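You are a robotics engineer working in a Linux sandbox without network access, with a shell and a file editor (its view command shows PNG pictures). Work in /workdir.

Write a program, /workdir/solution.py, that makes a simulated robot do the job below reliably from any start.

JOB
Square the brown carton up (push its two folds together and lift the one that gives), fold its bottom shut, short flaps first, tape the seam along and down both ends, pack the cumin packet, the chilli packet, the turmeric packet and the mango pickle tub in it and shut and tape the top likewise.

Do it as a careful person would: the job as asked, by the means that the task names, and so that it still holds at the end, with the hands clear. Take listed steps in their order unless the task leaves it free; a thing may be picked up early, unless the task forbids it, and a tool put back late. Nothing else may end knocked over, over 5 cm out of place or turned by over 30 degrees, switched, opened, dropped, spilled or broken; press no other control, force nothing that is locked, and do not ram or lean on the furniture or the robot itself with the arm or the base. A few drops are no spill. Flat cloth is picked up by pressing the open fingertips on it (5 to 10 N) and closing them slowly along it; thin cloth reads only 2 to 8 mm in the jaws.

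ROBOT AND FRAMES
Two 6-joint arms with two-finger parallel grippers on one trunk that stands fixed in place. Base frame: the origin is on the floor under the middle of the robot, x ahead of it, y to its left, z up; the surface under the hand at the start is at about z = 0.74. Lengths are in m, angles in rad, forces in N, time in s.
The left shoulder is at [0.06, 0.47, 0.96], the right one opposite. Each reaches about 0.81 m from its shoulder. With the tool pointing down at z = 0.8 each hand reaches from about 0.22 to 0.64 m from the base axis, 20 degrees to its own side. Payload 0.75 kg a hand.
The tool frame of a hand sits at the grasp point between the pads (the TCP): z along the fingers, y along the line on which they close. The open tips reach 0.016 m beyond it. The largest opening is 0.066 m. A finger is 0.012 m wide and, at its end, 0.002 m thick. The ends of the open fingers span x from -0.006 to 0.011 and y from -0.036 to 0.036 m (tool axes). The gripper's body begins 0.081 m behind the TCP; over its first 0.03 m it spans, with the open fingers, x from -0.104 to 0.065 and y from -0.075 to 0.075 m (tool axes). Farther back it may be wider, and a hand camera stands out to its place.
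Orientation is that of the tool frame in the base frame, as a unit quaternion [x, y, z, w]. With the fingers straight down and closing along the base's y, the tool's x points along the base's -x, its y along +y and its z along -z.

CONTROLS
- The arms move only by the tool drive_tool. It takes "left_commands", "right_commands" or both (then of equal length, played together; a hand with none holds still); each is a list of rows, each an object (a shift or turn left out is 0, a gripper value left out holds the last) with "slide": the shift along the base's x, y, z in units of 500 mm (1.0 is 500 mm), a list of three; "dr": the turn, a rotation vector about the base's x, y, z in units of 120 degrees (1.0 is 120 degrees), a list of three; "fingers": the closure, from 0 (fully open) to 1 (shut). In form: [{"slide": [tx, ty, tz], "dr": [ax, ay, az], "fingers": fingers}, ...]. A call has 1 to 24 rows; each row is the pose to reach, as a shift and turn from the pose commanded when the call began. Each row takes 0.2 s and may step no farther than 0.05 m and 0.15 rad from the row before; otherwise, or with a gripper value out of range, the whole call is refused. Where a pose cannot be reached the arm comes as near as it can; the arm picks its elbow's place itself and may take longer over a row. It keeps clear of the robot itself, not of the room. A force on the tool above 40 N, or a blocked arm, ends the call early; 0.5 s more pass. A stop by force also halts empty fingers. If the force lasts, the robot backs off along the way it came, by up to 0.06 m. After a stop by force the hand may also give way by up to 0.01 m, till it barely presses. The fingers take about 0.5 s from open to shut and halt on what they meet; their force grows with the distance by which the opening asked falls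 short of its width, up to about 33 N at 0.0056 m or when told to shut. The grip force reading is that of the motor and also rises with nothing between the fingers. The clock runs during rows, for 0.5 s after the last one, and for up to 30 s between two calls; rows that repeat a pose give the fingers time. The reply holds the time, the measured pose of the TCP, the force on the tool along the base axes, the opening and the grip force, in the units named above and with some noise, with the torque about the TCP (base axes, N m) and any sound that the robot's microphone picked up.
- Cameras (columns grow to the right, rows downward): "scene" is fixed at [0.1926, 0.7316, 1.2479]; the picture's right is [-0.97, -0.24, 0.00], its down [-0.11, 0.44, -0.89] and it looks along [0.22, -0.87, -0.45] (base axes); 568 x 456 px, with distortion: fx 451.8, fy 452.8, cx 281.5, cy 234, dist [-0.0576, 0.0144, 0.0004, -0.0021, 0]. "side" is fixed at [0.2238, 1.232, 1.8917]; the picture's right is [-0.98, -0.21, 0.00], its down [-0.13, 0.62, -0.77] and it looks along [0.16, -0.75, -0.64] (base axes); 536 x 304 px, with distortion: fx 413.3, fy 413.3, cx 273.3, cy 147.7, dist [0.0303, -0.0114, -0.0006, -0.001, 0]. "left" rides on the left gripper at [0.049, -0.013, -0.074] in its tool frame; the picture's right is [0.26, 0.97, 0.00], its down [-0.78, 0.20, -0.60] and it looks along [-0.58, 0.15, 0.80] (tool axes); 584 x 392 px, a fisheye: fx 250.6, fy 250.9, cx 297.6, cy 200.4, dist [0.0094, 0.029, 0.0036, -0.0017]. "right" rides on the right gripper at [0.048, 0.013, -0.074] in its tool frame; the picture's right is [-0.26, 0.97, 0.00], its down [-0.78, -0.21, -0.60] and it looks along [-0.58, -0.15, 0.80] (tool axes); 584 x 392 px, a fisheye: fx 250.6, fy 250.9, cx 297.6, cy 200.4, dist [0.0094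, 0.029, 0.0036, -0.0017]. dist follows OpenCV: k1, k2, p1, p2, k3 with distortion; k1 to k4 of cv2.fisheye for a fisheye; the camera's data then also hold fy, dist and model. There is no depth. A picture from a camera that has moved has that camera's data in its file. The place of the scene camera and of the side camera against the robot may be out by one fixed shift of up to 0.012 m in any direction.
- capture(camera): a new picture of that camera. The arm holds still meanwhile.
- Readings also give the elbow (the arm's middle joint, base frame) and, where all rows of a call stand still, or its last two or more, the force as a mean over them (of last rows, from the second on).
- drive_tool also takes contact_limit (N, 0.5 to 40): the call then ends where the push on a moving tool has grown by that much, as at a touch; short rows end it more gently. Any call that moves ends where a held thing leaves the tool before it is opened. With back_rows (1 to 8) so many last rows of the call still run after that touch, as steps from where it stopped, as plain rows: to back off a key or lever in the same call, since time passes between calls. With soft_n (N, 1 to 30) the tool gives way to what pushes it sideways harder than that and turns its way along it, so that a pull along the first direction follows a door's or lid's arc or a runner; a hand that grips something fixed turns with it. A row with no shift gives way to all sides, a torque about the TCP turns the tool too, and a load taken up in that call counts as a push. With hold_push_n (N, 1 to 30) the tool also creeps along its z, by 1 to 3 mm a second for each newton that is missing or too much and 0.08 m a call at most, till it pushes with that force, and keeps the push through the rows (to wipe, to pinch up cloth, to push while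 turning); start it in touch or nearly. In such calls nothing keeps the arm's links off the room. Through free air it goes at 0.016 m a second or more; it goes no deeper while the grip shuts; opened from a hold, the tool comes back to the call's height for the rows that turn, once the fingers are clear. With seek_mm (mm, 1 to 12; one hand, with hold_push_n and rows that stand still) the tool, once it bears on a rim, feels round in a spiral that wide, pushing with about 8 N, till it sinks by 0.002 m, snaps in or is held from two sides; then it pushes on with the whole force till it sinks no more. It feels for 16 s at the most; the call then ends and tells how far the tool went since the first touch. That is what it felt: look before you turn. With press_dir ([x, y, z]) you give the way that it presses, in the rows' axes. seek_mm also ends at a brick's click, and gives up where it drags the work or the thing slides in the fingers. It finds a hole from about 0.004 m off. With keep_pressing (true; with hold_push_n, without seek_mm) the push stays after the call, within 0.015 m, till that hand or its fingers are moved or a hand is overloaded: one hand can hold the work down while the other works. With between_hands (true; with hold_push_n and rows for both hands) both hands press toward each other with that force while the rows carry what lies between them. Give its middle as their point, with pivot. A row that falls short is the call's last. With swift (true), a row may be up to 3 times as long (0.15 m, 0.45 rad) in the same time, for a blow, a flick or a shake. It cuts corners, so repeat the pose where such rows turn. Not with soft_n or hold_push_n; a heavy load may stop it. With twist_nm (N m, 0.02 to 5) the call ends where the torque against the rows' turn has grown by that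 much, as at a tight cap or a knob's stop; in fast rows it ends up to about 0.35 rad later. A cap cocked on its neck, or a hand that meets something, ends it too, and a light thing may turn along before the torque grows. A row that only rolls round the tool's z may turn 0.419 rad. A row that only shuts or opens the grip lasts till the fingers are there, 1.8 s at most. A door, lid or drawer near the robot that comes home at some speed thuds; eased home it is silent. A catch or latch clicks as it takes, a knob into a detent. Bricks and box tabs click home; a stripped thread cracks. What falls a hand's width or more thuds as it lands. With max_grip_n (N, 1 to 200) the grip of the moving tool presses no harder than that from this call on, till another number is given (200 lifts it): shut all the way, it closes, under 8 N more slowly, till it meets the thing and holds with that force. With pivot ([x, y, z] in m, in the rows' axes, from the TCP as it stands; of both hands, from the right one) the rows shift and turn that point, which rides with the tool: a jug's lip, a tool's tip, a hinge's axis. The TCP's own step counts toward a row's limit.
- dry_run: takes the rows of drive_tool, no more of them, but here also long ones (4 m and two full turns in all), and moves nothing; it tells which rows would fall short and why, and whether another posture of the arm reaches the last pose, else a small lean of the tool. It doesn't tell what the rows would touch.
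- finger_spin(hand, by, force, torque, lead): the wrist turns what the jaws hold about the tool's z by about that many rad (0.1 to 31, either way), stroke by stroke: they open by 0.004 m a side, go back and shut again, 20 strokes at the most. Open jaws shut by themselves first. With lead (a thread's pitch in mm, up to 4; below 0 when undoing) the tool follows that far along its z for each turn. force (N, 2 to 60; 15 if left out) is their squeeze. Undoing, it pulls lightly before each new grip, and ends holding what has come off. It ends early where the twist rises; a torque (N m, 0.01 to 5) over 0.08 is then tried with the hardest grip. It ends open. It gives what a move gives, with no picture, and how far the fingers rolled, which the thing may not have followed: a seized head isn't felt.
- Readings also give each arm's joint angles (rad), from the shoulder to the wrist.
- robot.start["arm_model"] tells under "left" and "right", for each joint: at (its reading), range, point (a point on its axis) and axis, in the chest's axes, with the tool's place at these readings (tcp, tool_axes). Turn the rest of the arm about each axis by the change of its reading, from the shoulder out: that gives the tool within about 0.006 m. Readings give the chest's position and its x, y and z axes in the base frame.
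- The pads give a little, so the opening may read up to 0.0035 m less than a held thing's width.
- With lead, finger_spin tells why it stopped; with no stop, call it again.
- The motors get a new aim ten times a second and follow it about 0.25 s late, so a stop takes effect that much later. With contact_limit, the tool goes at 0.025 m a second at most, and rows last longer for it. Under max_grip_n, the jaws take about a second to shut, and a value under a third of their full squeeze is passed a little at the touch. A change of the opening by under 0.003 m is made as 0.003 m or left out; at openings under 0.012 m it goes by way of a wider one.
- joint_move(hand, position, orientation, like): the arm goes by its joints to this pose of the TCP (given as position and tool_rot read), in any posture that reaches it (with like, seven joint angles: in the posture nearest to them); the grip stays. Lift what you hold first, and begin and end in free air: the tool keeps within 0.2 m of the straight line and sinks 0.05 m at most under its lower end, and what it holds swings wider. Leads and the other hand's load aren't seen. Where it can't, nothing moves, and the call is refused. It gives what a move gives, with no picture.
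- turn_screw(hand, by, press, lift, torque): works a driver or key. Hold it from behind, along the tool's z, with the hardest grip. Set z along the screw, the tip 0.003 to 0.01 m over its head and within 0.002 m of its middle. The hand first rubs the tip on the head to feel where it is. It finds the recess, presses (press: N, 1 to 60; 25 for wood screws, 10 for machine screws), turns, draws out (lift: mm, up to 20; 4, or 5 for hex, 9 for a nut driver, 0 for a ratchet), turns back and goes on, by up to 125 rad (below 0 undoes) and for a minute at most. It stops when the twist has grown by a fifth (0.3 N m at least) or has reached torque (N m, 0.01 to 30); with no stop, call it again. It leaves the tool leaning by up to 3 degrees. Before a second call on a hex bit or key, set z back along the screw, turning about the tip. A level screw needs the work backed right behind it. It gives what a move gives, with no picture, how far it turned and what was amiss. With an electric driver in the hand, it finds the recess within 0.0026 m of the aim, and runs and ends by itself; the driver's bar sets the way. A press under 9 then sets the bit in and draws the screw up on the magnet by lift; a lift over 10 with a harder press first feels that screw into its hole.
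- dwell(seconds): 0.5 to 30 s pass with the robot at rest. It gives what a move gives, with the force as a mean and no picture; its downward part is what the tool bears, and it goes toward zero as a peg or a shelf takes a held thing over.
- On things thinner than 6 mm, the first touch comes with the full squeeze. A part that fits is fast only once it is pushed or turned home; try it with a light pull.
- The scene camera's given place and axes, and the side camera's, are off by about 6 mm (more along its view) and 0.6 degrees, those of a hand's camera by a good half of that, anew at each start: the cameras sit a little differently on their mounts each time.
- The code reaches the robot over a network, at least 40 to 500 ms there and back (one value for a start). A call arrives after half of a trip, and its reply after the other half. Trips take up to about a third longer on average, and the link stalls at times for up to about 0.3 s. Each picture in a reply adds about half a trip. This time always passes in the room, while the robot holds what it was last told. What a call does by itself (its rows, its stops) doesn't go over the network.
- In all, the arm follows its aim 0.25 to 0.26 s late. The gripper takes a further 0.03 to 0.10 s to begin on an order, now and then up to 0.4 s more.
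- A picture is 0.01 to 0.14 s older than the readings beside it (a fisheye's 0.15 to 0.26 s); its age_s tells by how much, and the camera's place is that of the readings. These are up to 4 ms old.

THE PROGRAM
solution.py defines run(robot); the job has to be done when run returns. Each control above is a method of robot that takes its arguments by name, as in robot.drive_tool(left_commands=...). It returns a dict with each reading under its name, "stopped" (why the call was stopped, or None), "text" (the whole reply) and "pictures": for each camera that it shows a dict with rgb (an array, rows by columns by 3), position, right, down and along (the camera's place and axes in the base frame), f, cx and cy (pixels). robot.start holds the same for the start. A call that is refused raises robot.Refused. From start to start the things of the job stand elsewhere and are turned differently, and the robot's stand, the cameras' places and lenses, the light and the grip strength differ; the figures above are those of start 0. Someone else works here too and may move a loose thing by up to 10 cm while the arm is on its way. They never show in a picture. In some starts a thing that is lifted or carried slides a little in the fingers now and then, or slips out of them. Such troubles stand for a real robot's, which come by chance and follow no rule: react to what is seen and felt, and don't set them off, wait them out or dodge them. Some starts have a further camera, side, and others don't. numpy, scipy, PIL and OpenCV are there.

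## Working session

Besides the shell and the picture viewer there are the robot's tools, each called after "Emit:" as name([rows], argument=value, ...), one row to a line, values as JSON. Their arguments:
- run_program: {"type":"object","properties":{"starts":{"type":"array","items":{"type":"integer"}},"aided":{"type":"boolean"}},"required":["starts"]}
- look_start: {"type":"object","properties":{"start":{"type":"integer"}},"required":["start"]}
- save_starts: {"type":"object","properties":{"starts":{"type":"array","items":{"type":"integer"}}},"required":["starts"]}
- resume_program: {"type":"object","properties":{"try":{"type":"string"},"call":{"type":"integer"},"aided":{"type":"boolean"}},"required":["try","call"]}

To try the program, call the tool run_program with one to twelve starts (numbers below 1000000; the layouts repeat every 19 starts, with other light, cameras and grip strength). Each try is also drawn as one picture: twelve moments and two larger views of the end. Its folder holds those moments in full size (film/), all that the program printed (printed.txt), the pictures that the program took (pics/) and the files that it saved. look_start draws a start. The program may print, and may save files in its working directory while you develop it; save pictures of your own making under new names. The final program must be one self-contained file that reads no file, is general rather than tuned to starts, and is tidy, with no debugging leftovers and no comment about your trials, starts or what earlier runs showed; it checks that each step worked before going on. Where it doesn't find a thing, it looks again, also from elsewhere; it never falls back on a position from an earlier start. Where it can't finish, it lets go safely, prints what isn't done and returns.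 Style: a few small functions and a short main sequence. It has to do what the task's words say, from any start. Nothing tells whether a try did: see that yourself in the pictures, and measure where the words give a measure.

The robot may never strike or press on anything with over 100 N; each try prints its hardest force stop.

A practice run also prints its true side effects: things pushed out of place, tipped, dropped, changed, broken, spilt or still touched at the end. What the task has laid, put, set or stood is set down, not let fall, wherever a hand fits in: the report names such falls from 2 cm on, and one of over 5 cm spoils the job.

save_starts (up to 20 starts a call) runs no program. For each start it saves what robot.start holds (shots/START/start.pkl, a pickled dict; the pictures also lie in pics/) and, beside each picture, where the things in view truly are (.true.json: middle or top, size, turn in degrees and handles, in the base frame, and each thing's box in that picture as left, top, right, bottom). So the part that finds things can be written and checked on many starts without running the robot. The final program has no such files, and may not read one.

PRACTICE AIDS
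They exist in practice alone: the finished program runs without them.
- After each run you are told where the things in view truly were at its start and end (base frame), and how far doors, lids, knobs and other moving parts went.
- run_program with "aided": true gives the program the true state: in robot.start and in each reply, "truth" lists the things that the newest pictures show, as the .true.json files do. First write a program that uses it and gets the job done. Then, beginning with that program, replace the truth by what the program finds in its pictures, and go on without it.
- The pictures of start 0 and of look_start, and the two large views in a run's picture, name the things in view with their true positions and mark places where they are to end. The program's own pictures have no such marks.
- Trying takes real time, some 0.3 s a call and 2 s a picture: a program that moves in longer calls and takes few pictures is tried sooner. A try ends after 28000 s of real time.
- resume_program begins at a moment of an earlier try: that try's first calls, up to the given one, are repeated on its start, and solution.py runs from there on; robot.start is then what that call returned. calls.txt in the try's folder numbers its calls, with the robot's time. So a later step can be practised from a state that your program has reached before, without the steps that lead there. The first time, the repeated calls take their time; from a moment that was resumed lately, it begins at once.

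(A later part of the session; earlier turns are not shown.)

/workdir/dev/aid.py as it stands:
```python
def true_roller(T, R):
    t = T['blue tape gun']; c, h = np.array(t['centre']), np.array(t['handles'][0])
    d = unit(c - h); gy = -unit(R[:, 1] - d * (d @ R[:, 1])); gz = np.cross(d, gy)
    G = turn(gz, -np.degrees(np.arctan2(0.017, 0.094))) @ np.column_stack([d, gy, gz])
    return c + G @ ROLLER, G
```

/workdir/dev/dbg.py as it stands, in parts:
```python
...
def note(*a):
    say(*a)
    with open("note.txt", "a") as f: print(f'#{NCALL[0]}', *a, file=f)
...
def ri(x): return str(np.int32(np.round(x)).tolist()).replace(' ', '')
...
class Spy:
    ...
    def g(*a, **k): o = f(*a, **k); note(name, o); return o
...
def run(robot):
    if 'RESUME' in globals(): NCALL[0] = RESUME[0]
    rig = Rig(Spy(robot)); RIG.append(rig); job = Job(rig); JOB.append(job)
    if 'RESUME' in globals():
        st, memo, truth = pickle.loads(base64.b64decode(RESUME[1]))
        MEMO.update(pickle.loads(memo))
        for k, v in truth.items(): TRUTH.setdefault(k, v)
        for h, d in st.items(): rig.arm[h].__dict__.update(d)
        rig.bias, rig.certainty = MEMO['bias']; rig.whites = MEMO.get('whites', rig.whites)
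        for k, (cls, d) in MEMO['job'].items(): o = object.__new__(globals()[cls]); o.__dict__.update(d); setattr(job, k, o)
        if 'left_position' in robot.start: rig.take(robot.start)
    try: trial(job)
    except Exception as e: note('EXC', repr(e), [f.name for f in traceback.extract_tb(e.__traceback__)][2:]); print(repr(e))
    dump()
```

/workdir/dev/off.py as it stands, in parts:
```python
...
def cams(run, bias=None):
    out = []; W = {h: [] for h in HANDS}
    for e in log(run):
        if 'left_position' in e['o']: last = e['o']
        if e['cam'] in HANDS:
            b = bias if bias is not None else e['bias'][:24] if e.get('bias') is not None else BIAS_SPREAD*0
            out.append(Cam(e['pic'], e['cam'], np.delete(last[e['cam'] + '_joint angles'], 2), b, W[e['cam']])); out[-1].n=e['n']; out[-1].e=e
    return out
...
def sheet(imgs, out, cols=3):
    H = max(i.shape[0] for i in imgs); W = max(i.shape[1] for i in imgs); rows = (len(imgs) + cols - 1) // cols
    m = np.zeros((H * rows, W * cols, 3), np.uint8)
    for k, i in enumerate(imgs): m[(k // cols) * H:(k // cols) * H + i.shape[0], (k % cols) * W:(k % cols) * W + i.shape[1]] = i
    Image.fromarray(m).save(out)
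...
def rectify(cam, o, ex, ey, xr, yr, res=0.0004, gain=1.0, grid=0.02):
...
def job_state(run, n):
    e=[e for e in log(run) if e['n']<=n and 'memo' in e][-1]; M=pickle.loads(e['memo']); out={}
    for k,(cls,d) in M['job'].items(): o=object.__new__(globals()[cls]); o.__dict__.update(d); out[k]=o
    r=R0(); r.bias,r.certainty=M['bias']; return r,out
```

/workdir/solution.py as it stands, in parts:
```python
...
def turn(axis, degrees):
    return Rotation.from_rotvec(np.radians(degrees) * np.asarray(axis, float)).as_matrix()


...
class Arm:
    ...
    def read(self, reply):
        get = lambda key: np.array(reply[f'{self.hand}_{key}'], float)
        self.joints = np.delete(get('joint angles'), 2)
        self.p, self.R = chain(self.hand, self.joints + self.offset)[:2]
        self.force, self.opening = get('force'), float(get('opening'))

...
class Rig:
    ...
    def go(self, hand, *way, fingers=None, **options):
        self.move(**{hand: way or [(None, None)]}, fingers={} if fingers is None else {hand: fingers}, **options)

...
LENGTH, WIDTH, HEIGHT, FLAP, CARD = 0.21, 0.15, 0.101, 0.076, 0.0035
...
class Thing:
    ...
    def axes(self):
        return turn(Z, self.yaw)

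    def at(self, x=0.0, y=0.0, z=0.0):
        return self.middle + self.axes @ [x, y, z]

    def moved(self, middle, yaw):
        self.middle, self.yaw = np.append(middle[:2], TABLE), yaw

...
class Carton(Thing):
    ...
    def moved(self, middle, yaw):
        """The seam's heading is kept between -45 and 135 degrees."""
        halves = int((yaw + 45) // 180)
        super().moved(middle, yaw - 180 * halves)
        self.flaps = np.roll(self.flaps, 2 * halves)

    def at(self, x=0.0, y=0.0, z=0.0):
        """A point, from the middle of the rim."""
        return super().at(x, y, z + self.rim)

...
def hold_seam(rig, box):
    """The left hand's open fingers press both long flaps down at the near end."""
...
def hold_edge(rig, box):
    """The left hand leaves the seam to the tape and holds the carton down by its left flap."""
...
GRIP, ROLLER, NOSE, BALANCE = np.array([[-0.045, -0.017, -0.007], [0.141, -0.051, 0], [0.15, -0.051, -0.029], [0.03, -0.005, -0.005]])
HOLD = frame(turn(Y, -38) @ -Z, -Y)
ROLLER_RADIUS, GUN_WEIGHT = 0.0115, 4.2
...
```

```bash
cd /workdir; cat > mk.sh <<'E'
#!/bin/bash
# mk.sh [-r RUN CALL]... files...
cd /workdir; RES="RESUMES = {}"
while [ "$1" = "-r" ]; do RES="$RES
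$(python3 - "$2" "$3" <<'PY'
import sys,pickle,base64,glob
n=int(sys.argv[2]); L=pickle.load(open(f'runs/{sys.argv[1]}/log.pkl','rb'))
e=[e for e in L if e['n']<=n and 'state' in e][-1]; t=[x['o']['time_s'] for x in L if x['n']<=n and 'time_s' in x['o']][-1]
print(f"RESUMES[{t}] = ({n}, {base64.b64encode(pickle.dumps((e['state'],e['memo'],e['TRUTH'])))!r})")
PY
)"; shift 3; done
{ cat src/[0-8]*.py dev/dbg.py dev/aid.py "$@"; echo "$RES"; } > solution.py; python3 -m py_compile solution.py; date
E
python3 - <<'E'
p='dev/dbg.py'; s=open(p).read()
s=s.replace("    if 'RESUME' in globals(): NCALL[0] = RESUME[0]\n","    RESUME = RESUMES and robot.start.get('time_s', 1) > 0 and RESUMES[min(RESUMES, key=lambda t: abs(t - robot.start['time_s']))]\n    if RESUME: NCALL[0] = RESUME[0]\n").replace("if 'RESUME' in globals():","if RESUME:")
open(p,'w').write(s)
E
cat > dev/x1.py <<'E'
def tape_pass(rig, box, first, fd, ff, tf, nd, nf):
    far, near = LENGTH / 2 + 0.006 + ROLLER_RADIUS - fd, -LENGTH / 2 - 0.002 - ROLLER_RADIUS + nd
    out = []
    def pose(along, up, lean, forward=0.0, down=0.0, across=0.0):
        G = box.axes @ turn(Y, -lean) @ np.column_stack([-Z, X, -Y])
        return box.at(along, across, up + 0.003 + ROLLER_RADIUS) + G @ (GRIP - ROLLER), G @ HOLD, box.axes @ [forward, 0, -down]
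    def roll(*way, **options):
        n0 = len(rig.heard); rig.go('right', *[pose(*step) for step in way], **{'free': False, **options})
        T = TRUTH; f, b = T['brown carton'], T['back wall']; c = (np.array(f['centre']) + b['centre']) / 2; A = turn(Z, f['yaw'] + 180)
        p, G = true_roller(T, rig.arm['right'].R); l = A.T @ (p - c); l[0] = abs(l[0])
        l = (l - [LENGTH / 2 + CARD + ROLLER_RADIUS, 0, HEIGHT / 2 + 0.014]) * 1000
        out.append(f"{ri(l[[0, 2]])}c{((c - box.middle) @ box.axes[:, 0]) * 1000:.0f}o{rig.arm['right'].opening * 1000 - 20:.0f}" + rig.heard[n0:].replace('rip', 'r').replace('snap', 'SNAP').replace(',', '').replace(' ', ''))
    roll((far + 0.02, 0.01, 0, 0, 0, -0.12), (far + 0.025, -0.03, 0, 0, 0, -0.03), free=True)
    roll((far + 0.02, -0.065, 0), free=True); out.clear()
    roll((far, -0.065, 0, -ff), step=0.005)
    for u in (-0.05, -0.035, -0.015): roll((far, u, 0, -ff, -3), step=0.004)
    roll((far - 0.002 + fd, 0.006, 0, -2, -2), step=0.005)
    roll((far - 0.018 + fd, 0.004, 0, -2), step=0.006)
    roll((far - 0.025 + fd, -0.002, 2, 0, 10), (far - 0.075, -0.002, 3, 0, 10), step=0.008)
    if first: hold_edge(rig, box)
    roll((near + 0.11, -0.002, 10, 0, 10), (near + 0.06, -0.002, 25, 0, 9), (near + 0.025, -0.001, 52, 0, tf), step=0.01, spin=0.06)
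    roll((near + 0.005, -0.001, 54, 0, tf), step=0.005)
    roll((near - 0.006, -0.006, 54, 0, 3), (near - 0.004, -0.016, 54, 2), step=0.005)
    roll((near, -0.016, 58, nf), step=0.004)
    roll((near, -0.06, 60, nf), step=0.004)
    roll((near, -0.06, 42, 4), (near - 0.03, -0.055, 40), step=0.008, spin=0.05)
    roll((near - 0.04, 0.05, 32), step=0.02)
    rig.go('left', (rig.arm['left'].p + box.axes @ [0, 0.02, 0.05], None), free=False)
    roll((near, 0.07, 20, 0, 0, -0.12), (0.06, 0.06, 0, 0, 0, -0.2))
    note('PASS', fd, ff, tf, nd, nf, ' '.join(out[:-1]))
def trial(job):
    rig, box = job.rig, job.box
    for k, P in enumerate([(0.004, 8, 8, 0.0, 7), (0.004, 11, 8, 0.002, 8), (0.010, 8, 7, 0.0, 9)]):
        if k:
            rig.go('left', (rig.arm['left'].p + Z * 0.1, None))
            f, b = TRUTH['brown carton'], TRUTH['back wall']; c = (np.array(f['centre']) + b['centre']) / 2
            box.moved(c + off, f['yaw'] + 180); hold_seam(rig, box)
        else:
            f, b = TRUTH['brown carton'], TRUTH['back wall']; off = box.middle - (np.array(f['centre']) + b['centre']) / 2
        tape_pass(rig, box, True, *P)
E
for s in 4 7 18; do grep -m3 hold_seam runs/054_start$s/say.txt | tail -1 | cut -c1-20; done
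```

```text
#150 290s hold_seam 
#149 277s hold_seam 
#170 326s hold_seam 
```

```bash
cd /workdir; ./mk.sh -r 054_start4 150 -r 054_start7 149 -r 054_start18 170 dev/x1.py; sed -n '150p' runs/054_start4/calls.txt | cut -c1-100
```

```text
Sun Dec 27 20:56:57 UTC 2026
150 290.0 s drive_tool
```

Emit:
resume_program(try="054_start7", call=149, aided=true)

```text
start 7: the program ran to its end; ended at 384 s after 52 calls; force stops 0; side effects: parcel back bottom is still touched; parcel front bottom is still touched; parcel gun is still touched; picture: runs/055_start7/film.png
truly, at the start (base frame, m): brown carton middle [0.385, 0.17, 0.742], turned -90.0 degrees; cumin packet middle [0.66, 0.272, 0.758], turned 174.0 degrees; brown carton inside top [0.34, 0.17, 0.818], turned -90.0 degrees; chilli packet middle [0.571, 0.189, 0.758], turned -115.0 degrees; turmeric packet middle [0.636, 0.065, 0.758], turned 107.0 degrees; mango pickle tub middle [0.633, -0.111, 0.774], turned 52.0 degrees; mister bottle middle [0.34, -0.688, 0.81], turned -90.0 degrees; mister pump middle [0.36, -0.835, 0.817], turned -90.0 degrees; mister board middle [0.325, -0.75, 0.786], turned -90.0 degrees; brown carton left wall middle [0.385, 0.2, 0.748], turned to 2.0 degrees (shut 90.0, open 0.0); brown carton left top flap middle [0.47, 0.2, 0.748], turned to 0.0 degrees (shut 90.0, open 0.0); brown carton left bottom flap middle [0.3, 0.2, 0.748], turned to 0.0 degrees (shut 90.0, open 0.0); orange tray middle [0.535, -0.75, 0.757], turned -90.0 degrees; brown carton front top flap middle [0.474, 0.17, 0.742], turned to 0.0 degrees (shut 90.0, open 0.0); brown carton front bottom flap middle [0.296, 0.17, 0.742], turned to 0.0 degrees (shut 90.0, open 0.0);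 duster middle [0.483, -0.434, 0.76], its own corners [[0.441, -0.471, 0.744], [0.397, -0.413, 0.756], [0.572, -0.41, 0.744], [0.546, -0.47, 0.745]], 24% lying open
truly, at the end (base frame, m): brown carton middle [0.282, 0.175, 0.866], turned -177.0 degrees; cumin packet middle [0.66, 0.272, 0.758], turned 174.0 degrees; brown carton inside top [0.286, 0.099, 0.911], turned -177.0 degrees; chilli packet middle [0.571, 0.189, 0.758], turned -115.0 degrees; turmeric packet middle [0.636, 0.065, 0.758], turned 107.0 degrees; mango pickle tub middle [0.633, -0.111, 0.774], turned 52.0 degrees; brown carton right bottom flap middle [0.214, 0.093, 0.913], turned to 90.0 degrees (shut 90.0, open 0.0); brown carton right wall middle [0.176, 0.093, 0.866], turned to 87.4 degrees (shut 90.0, open 0.0); blue tape gun middle [0.388, -0.159, 1.111], turned 96.0 degrees; brown carton back bottom flap middle [0.282, 0.06, 0.917], turned to 90.2 degrees (shut 90.0, open 0.0); brown carton front bottom flap middle [0.284, 0.137, 0.917], turned to 90.3 degrees (shut 90.0, open 0.0); brown carton back wall middle [0.283, 0.022, 0.866], turned to 92.6 degrees (shut 90.0, open 0.0); brown carton left bottom flap middle [0.351, 0.103, 0.913], turned to 90.0 degrees (shut 90.0, open 0.0); brown carton back top flap middle [0.283, 0.023, 0.778], turned to 2.7 degrees (shut 90.0, open 0.0); brown carton front top flap middle [0.282, 0.176, 0.778], turned to -1.7 degrees (shut 90.0, open 0.0); brown carton left wall middle [0.39, 0.103, 0.866], turned to 87.4 degrees (shut 90.0, open 0.0)
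truly, parts that move: brown carton left wall turns from 90 (shut) to 0 (open) degrees: 2 at the start, 2 to 135 on the way, 87.4 at the end; brown carton left top flap turns from 90 (shut) to 0 (open) degrees: 0 at the start, -0.1 to 0 on the way, -0 at the end; brown carton left bottom flap turns from 90 (shut) to 0 (open) degrees: 0 at the start, 0 to 133.7 on the way, 90 at the end; brown carton front top flap turns from 90 (shut) to 0 (open) degrees: 0 at the start, -1.7 to 1.8 on the way, -1.7 at the end; brown carton front bottom flap turns from 90 (shut) to 0 (open) degrees: 0 at the start, -0.8 to 90.4 on the way, 90.3 at the end; brown carton back bottom flap turns from 90 (shut) to 0 (open) degrees: 0 at the start, -0.7 to 90.3 on the way, 90.2 at the end; brown carton back wall turns from 90 (shut) to 0 (open) degrees: 178 at the start, 45 to 178 on the way, 92.6 at the end; brown carton back top flap turns from 90 (shut) to 0 (open) degrees: 0 at the start, -0.6 to 3.6 on the way, 2.7 at the end
Failed('the right hand cannot reach [0.463 0.061 1.1  ]')
```

Emit:
resume_program(try="054_start4", call=150, aided=true)

```text
start 4: the program ran to its end; ended at 450 s after 74 calls; force stops 0; side effects: parcel gun is still touched; picture: runs/056_start4/film.png
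truly, at the start (base frame, m): brown carton middle [0.324, 0.039, 0.742], turned -80.0 degrees; cumin packet middle [0.566, 0.149, 0.758], turned -139.0 degrees; brown carton inside top [0.28, 0.032, 0.818], turned -80.0 degrees; chilli packet middle [0.566, 0.027, 0.758], turned -84.0 degrees; turmeric packet middle [0.535, -0.048, 0.758], turned -87.0 degrees; mango pickle tub middle [0.61, -0.126, 0.774], turned 177.0 degrees; brown carton back wall middle [0.349, -0.108, 0.751], turned to 178.0 degrees (shut 90.0, open 0.0); brown carton back bottom flap middle [0.261, -0.123, 0.751], turned to 0.0 degrees (shut 90.0, open 0.0); brown carton back top flap middle [0.437, -0.093, 0.751], turned to 0.0 degrees (shut 90.0, open 0.0); brown carton front bottom flap middle [0.236, 0.024, 0.742], turned to 0.0 degrees (shut 90.0, open 0.0); brown carton left wall middle [0.319, 0.069, 0.748], turned to 2.0 degrees (shut 90.0, open 0.0); brown carton left bottom flap middle [0.235, 0.055, 0.748], turned to 0.0 degrees (shut 90.0, open 0.0); brown carton front top flap middle [0.411, 0.054, 0.742], turned to 0.0 degrees (shut 90.0, open 0.0); blue tape gun middle [0.453, -0.262, 0.769], turned -3.0 degrees; brown carton left top flap middle [0.402, 0.083, 0.748], turned to 0.0 degrees (shut 90.0, open 0.0)
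truly, at the end (base frame, m): brown carton middle [0.282, 0.127, 0.866], turned -178.0 degrees; cumin packet middle [0.566, 0.149, 0.758], turned -139.0 degrees; brown carton inside top [0.284, 0.05, 0.911], turned -178.0 degrees; chilli packet middle [0.566, 0.027, 0.758], turned -84.0 degrees; turmeric packet middle [0.535, -0.048, 0.758], turned -87.0 degrees; mango pickle tub middle [0.61, -0.126, 0.774], turned 177.0 degrees; blue tape gun middle [0.375, -0.217, 1.112], turned -109.0 degrees; brown carton left bottom flap middle [0.352, 0.052, 0.913], turned to 90.0 degrees (shut 90.0, open 0.0); brown carton front bottom flap middle [0.283, 0.088, 0.917], turned to 90.3 degrees (shut 90.0, open 0.0); brown carton back bottom flap middle [0.283, 0.011, 0.917], turned to 90.3 degrees (shut 90.0, open 0.0); brown carton left wall middle [0.39, 0.052, 0.866], turned to 88.9 degrees (shut 90.0, open 0.0); brown carton right bottom flap middle [0.214, 0.047, 0.913], turned to 90.0 degrees (shut 90.0, open 0.0); brown carton back wall middle [0.284, -0.027, 0.866], turned to 91.1 degrees (shut 90.0, open 0.0); brown carton right wall middle [0.176, 0.047, 0.866], turned to 88.9 degrees (shut 90.0, open 0.0); brown carton left top flap middle [0.39, 0.052, 0.782], turned to 0.0 degrees (shut 90.0, open 0.0); brown carton front top flap middle [0.282, 0.127, 0.778], turned to -0.0 degrees (shut 90.0, open 0.0)
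truly, parts that move: brown carton back wall turns from 90 (shut) to 0 (open) degrees: 178 at the start, 45 to 178 on the way, 91.1 at the end; brown carton back bottom flap turns from 90 (shut) to 0 (open) degrees: 0 at the start, -0.9 to 90.3 on the way, 90.3 at the end; brown carton back top flap turns from 90 (shut) to 0 (open) degrees: 0 at the start, -0.6 to 4 on the way, 0.7 at the end; brown carton front bottom flap turns from 90 (shut) to 0 (open) degrees: 0 at the start, -1.3 to 90.3 on the way, 90.3 at the end; brown carton left wall turns from 90 (shut) to 0 (open) degrees: 2 at the start, 2 to 135 on the way, 88.9 at the end; brown carton left bottom flap turns from 90 (shut) to 0 (open) degrees: 0 at the start, 0 to 132.7 on the way, 90 at the end; brown carton front top flap turns from 90 (shut) to 0 (open) degrees: 0 at the start, -1.5 to 2.5 on the way, -0 at the end; brown carton left top flap turns from 90 (shut) to 0 (open) degrees: 0 at the start, 0 to 0 on the way, 0 at the end
```

```bash
cd /workdir; grep -h -E 'PASS|EXC' runs/055*/note.txt runs/056*/note.txt
```

```text
#171 PASS 0.004 8 8 0.0 7 [2,-76]c-6o3 [3,-57]c-6o3 [2,-41]c-6o3 [1,-16]c-6o3 [-4,6]c-7o2 [-21,1]c-7o2 [-61,1]c-7o2r [-49,0]c-6o3rrrr [-29,0]c-6o3r [-19,1]c-6o2 [-49,-1]c-6o2 [-70,1]c-6o5r [-29,0]c-6o6rr [36,38]c-6o2
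#197 PASS 0.004 11 8 0.002 8 [3,-88]c-6o4 [2,-68]c-6o4 [3,-47]c-6o4r [2,-24]c-6o4r [-7,-2]c-6o2 [-3,-9]c-6o2 [2,-46]c-6o4r [-115,1]c-55o3SNAPr [-93,0]c-55o3r [-93,2]c-55o2r [-118,1]c-55o2 [-104,0]c-55o4r [-101,2]c-55o8r [-22,31]c-55o2r
#201 EXC Failed('the right hand cannot reach [0.463 0.061 1.1  ]') ['tape_pass', 'roll', 'go', 'move', '_logged', 'follow', '<genexpr>', 'rows_to', 'solve']
#172 PASS 0.004 8 8 0.0 7 [2,-69]c-13o2 [2,-52]c-13o2r [1,-38]c-13o2r [1,-18]c-13o2r [-6,9]c-13o2 [-21,0]c-13o2 [-68,0]c-13o2rr [-41,0]c-13o2rrrrr [-21,0]c-13o2r [2,-25]c-13o2 [0,-34]c-13o3r [0,-79]c-12o3r [35,-64]c-12o2SNAP [46,41]c-12o2
#198 PASS 0.004 11 8 0.002 8 [1,-76]c-13o4 [0,-57]c-13o4 [2,-41]c-13o4 [2,-22]c-13o4 [-8,5]c-13o2 [-22,1]c-13o2 [-67,0]c-13o2rr [-46,0]c-13o2rrrr [-26,0]c-13o2r [-26,0]c-13o2 [-53,1]c-13o2 [-70,0]c-13o5rr [-32,1]c-13o7r [41,39]c-13o2
#224 PASS 0.01 8 7 0.0 9 [3,-81]c-14o3 [0,-60]c-14o3r [-1,-45]c-14o3r [0,-26]c-14o3r [-7,3]c-14o2 [-7,-5]c-14o2 [1,-36]c-14o4r [-92,1]c-51o4 [-72,1]c-51o3 [-73,0]c-51o3 [-103,0]c-51o3 [-118,1]c-51o5 [-79,1]c-51o7 [-3,31]c-51o2
```

```bash
cd /workdir; cat dev/geo.py; rm -f tmp/a.png; cat > tmp/t2.py <<'E'
exec(open('/workdir/dev/off.py').read())
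ims=[]
for s in (4,6,3):
    run=f'/workdir/runs/054_start{s}'; n=[int(l.split()[0][1:]) for l in open(run+'/note.txt') if 'tape ok' in l][1]
    C=[c for c in cams(run) if c.n==n]; r,J=job_state(run,n); g=J['gun']
    ims.append(rectify(C[0],g.at(0,0,0.04),g.axes[:,0],-g.axes[:,1],(-0.06,0.18),(-0.08,0.08),0.00045,gain=1.5))
sheet(ims,'/workdir/tmp/a.png',3)
E
python3 tmp/t2.py; ls runs/056_start4/film | head -30
```

```text
def aabb(x, y, z): return block([np.mean(x), np.mean(y), np.mean(z)], np.eye(3), [abs(np.diff(v)[0]) for v in (x, y, z)])
def hand_blocks(w):
    B = {'body': aabb((-0.032, 0.032), (-0.075, 0.075), (-0.081, -0.11)), 'motor': aabb((-0.035, 0.035), (-0.03, 0.03), (-0.11, -0.22)),
         'd405': aabb((-0.104, -0.06), (-0.021, 0.021), (-0.096, -0.135)), 'bracket': aabb((-0.065, -0.03), (-0.012, 0.012), (-0.115, -0.135)),
         'fish': aabb((0.04, 0.065), (-0.025, 0.025), (-0.07, -0.1))}
    for s in (-1, 1):
        for k, (z0, z1) in enumerate(((0.016, 0.004), (0.004, -0.012), (-0.012, -0.035), (-0.035, -0.081))):
            d = 0.016 - (z0 + z1) / 2
            B[f'f{k}{"+-"[s < 0]}'] = aabb((-0.006 - d * 0.25, 0.011 + d * 0.15), (s * w / 2, s * (w / 2 + 0.002 + min(d * 0.5, 0.04))), (z0, z1))
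    return B
GUNB = {'handle': aabb((-0.153, -0.035), (-0.028, -0.006), (-0.018, 0.018)), 'roll': aabb((-0.012, 0.084), (-0.04, 0.056), (-0.025, 0.027)),
        'plate': aabb((-0.04, 0.13), (-0.06, -0.02), (-0.029, -0.025)), 'roller': aabb((0.131, 0.151), (-0.061, -0.041), (-0.025, 0.025))}
_S = np.array([p + (1,) for p in product(np.linspace(-1, 1, 5), repeat=3) if max(map(abs, p)) == 1])
def bdist(A, B):
    best = (9, '', '')
    for P, Q in ((A, B), (B, A)):
        pts = np.array([_S @ b.T for b in P.values()])
        for kb, b in Q.items():
            h = np.linalg.norm(b[:, :3], axis=0); d = np.abs((pts - b[:, 3]) @ (b[:, :3] / h)) - h
            d = (np.linalg.norm(np.maximum(d, 0), axis=-1) + np.minimum(d.max(-1), 0)).min(1); i = d.argmin()
            if d[i] < best[0]: best = (d[i], list(P)[i], kb) if P is A else (d[i], kb, list(P)[i])
    return best
def put(B, p, R): return {k: placed(b[None], p, R)[0] for k, b in B.items()}
def arm_blocks(hand, q, w):
    p, R, ax, pt = chain(hand, q); B = put(hand_blocks(w), p, R)
    for k, (a, b) in {'fore': (pt[2], pt[3]), 'upper': (pt[1], pt[2])}.items(): B[k] = block((a + b) / 2, frame(b - a, ax[1]), (0.06, 0.07, np.linalg.norm(b - a) + 0.04))
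    return B
ROOM = {'platform': aabb((-0.3, 0.18), (-0.8, 0.8), (0.5, 0.833)), 'table': aabb((0.21, 0.9), (-0.9, 0.5), (0.6, 0.74))}
00_0s.png
01_26s.png
02_50s.png
03_75s.png
04_96s.png
05_122s.png
06_146s.png
07_187s.png
08_236s.png
09_297s.png
10_377s.png
11_450s.png
```

View /workdir/tmp/a.png

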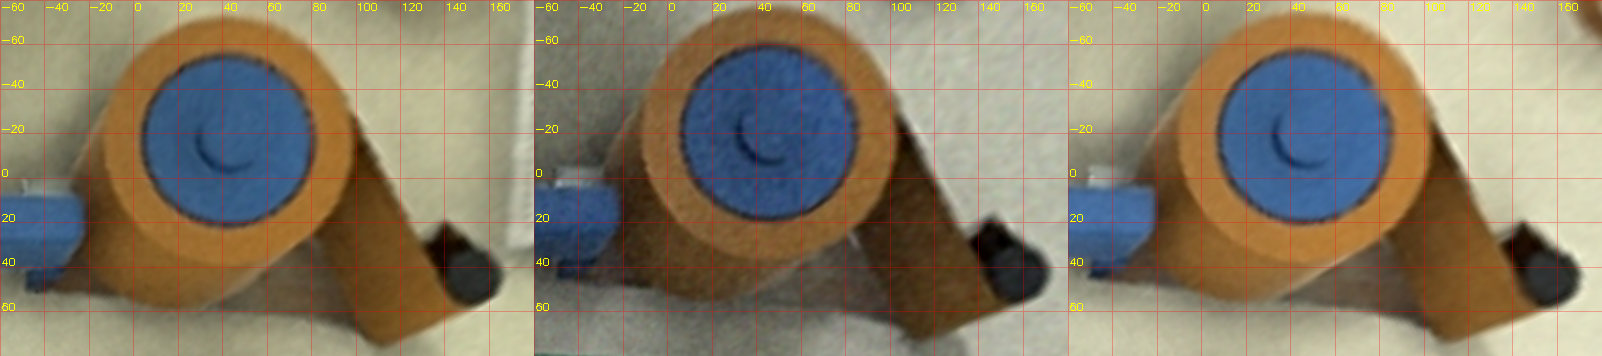

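```bash
cd /workdir && ls && wc -l src/*.py && cat src/60_taping.py && cat mk.sh l.sh
```

```text
__pycache__
dev
l.sh
mk.sh
pics
runs
shots
solution.py
src
start0
tmp
v.sh
  372 src/10_motion.py
  161 src/20_camera.py
  270 src/30_things.py
  113 src/40_squaring.py
  105 src/50_closing.py
   98 src/60_taping.py
  143 src/70_packing.py
  119 src/80_job.py
 1381 total
# ---------------------------------------------------------------- the tape gun

# In the gun's own axes as it lies: x from the handle to the nose, z up.
GRIP, ROLLER, NOSE, BALANCE = np.array([[-0.045, -0.017, -0.007], [0.141, -0.051, 0], [0.15, -0.051, -0.029], [0.03, -0.005, -0.005]])
HOLD = frame(turn(Y, -38) @ -Z, -Y)
ROLLER_RADIUS, GUN_WEIGHT = 0.0115, 4.2


def tipped(gun, angle, up=0.0, yaw=0.0):
    """The hand on the handle of the gun, which is raised on its nose by an angle."""
    rise = (turn(Y, angle) @ (GRIP - NOSE) - GRIP + NOSE)[2]
    return gun.at(*GRIP) + Z * (gun.size[2] / 2 + rise + up), turn(Z, yaw) @ gun.axes @ turn(Y, angle) @ HOLD


def take_gun(rig, gun):
    """Raises the gun on its nose before it is lifted, so that it hangs from the fingers and doesn't turn in them."""
    rig.travel(None, [tipped(gun, 0, 0.22)], fingers=dict(right=0))
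    rig.go('right', tipped(gun, 0, 0.08))
    middle = gun.middle
    if not recognise(rig, gun, [rig.look('right')], wobble=WOBBLE / 100) or np.linalg.norm(gun.middle - middle) > 0.03:
        raise Stopped('the tape gun is not where it was')
    rig.go('right', tipped(gun, 0, 0.04))
    rig.go('right', tipped(gun, 0), step=0.015)
    rig.go('right', fingers=1, free=False, max_grip_n=200)
    if not 0.012 < rig.arm['right'].opening < 0.03:
        raise Stopped('the tape gun was missed')
    rig.go('right', *[(*tipped(gun, angle), Z * 3) for angle in (10, 25, 40, 55)], free=False)
    rig.arm['right'].carry(GUN_WEIGHT, HOLD.T @ (BALANCE - GRIP), HOLD.T @ (ROLLER - GRIP))
    rig.go('right', tipped(gun, 60, 0.04, -10), tipped(gun, 75, 0.12, -50))


def put_gun(rig, gun):
    rig.go('right', tipped(gun, 75, 0.12, -50), tipped(gun, 60, 0.04, -10), tipped(gun, 50, 0.02))
    rig.go('right', tipped(gun, 45), free=False, step=0.01)
    rig.arm['right'].carry(GUN_WEIGHT / 2)
    rig.go('right', *[tipped(gun, angle) for angle in (30, 15, 5, 0)], free=False, step=0.015)
    rig.arm['right'].carry()
    rig.go('right', fingers=0, free=False)
    rig.go('right', tipped(gun, 0, 0.04), tipped(gun, 0, 0.22), free=False)


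def roll_tape(rig, box):
    """Rolls the tape up the far wall, along the seam and down the near wall, and pulls it off."""
    far, near = LENGTH / 2 + 0.006 + ROLLER_RADIUS, -LENGTH / 2 - 0.002 - ROLLER_RADIUS

    def pose(along, up, lean, forward=0.0, down=0.0, across=0.0):
        G = box.axes @ turn(Y, -lean) @ np.column_stack([-Z, X, -Y])
        return box.at(along, across, up + 0.003 + ROLLER_RADIUS) + G @ (GRIP - ROLLER), G @ HOLD, box.axes @ [forward, 0, -down]

    def roll(*way, **options):
        rig.go('right', *[pose(*step) for step in way], **{'free': False, **options})

    roll((far + 0.02, 0.01, 0, 0, 0, -0.12), (far + 0.025, -0.03, 0, 0, 0, -0.03), free=True)
    roll((far + 0.015, -0.06, 0), free=True)
    roll((far, -0.06, 0, -5), step=0.005)
    roll((far, -0.05, 0, -5, -3), (far, -0.015, 0, -5, -3), step=0.004)
    roll((far - 0.002, 0.008, 0, -1, -3), step=0.005)
    roll((far - 0.018, 0.006, 0, -2), step=0.006)
    roll((far - 0.025, -0.002, 2, 0, 10), (far - 0.075, -0.002, 3, 0, 10), step=0.008)
    hold_edge(rig, box)
    roll((near + 0.11, -0.002, 10, 0, 10), (near + 0.06, -0.002, 25, 0, 8), (near + 0.025, 0, 52, 0, 6), step=0.01, spin=0.06)
    roll((near + 0.005, 0, 54, 0, 5), (near - 0.008, -0.006, 54, 0, 2), (near - 0.006, -0.018, 54), step=0.005)
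    roll((near, -0.018, 58, 7), (near, -0.06, 60, 7), step=0.004)
    roll((near, -0.06, 42, 4), (near - 0.03, -0.055, 40), step=0.008, spin=0.05)
    roll((near - 0.04, 0.05, 32), step=0.02)
    rig.go('left', (rig.arm['left'].p + box.axes @ [0, 0.02, 0.05], None), free=False)
    roll((near, 0.07, 20, 0, 0, -0.12), (0.06, 0.06, 0, 0, 0, -0.2))


def tape_seam(rig, box, gun, rest):
    """Tapes the seam and lays the gun down as rest lies, also if the taping was stopped."""
    locate(rig, gun)
    park(rig, 'left')
    take_gun(rig, gun)
    try:
        hold_seam(rig, box)
        roll_tape(rig, box)
    except Stopped:
        for hand in HANDS:
            draw_back(rig, hand, TABLE + box.rim + 0.3 * (hand == 'right') + 0.1 * (hand == 'left'))
        raise
    finally:
        if rig.arm['right'].opening > 0.012:
            put_gun(rig, rest)
            gun.moved(rest.middle, rest.yaw)


def is_taped(rig, box):
    """Looks at the near end from the left and at the far end from the right; glare may hide parts of the seam from both."""
    def covered(outline, along, up):
        return np.mean(outline.camera.sample(outline.vote, [box.at(along, y, up) for y in np.linspace(-0.03, 0.03, 21)]) > 0) > 0.4

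    wall = LENGTH / 2 + CARD
    rig.travel([viewpoint('left', box.at(), 35 - box.yaw, 50)], [viewpoint('right', box.at(wall, 0, -0.02), 135 + box.yaw, 45, 0.18, aside=42)],
               fingers=dict(left=0, right=0))
    near, far = (Outline(rig.look(hand), TINTS['tape']) for hand in HANDS)
    seam = [covered(near, along, 0.004) or covered(far, along, 0.004) for along in np.linspace(-0.09, 0.09, 7)]
    return covered(near, -wall, -0.025) and covered(far, wall, -0.025) and sum(seam) > 3
#!/bin/bash
# mk.sh [-r RUN CALL]... files...
cd /workdir; RES="RESUMES = {}"
while [ "$1" = "-r" ]; do RES="$RES
$(python3 - "$2" "$3" <<'PY'
import sys,pickle,base64,glob
n=int(sys.argv[2]); L=pickle.load(open(f'runs/{sys.argv[1]}/log.pkl','rb'))
e=[e for e in L if e['n']<=n and 'state' in e][-1]; t=[x['o']['time_s'] for x in L if x['n']<=n and 'time_s' in x['o']][-1]
print(f"RESUMES[{t}] = ({n}, {base64.b64encode(pickle.dumps((e['state'],e['memo'],e['TRUTH'])))!r})")
PY
)"; shift 3; done
{ cat src/[0-8]*.py dev/dbg.py dev/aid.py "$@"; echo "$RES"; } > solution.py; python3 -m py_compile solution.py; date
#!/bin/bash
# l.sh [run] [n] : compact log
cd /workdir; date; for r in $(ls -d runs/${1:-$(ls runs | tail -1 | cut -c1-3)}*); do echo $r; cat $r/note.txt 2>/dev/null; [ "${2:-40}" != 0 ] && tail -n ${2:-40} $r/say.txt | sed -E 's/([LR]) \[[^]]*\]/\1/g; s/; the commanded pose is now the measured one//' | cut -c1-220; done; true
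```

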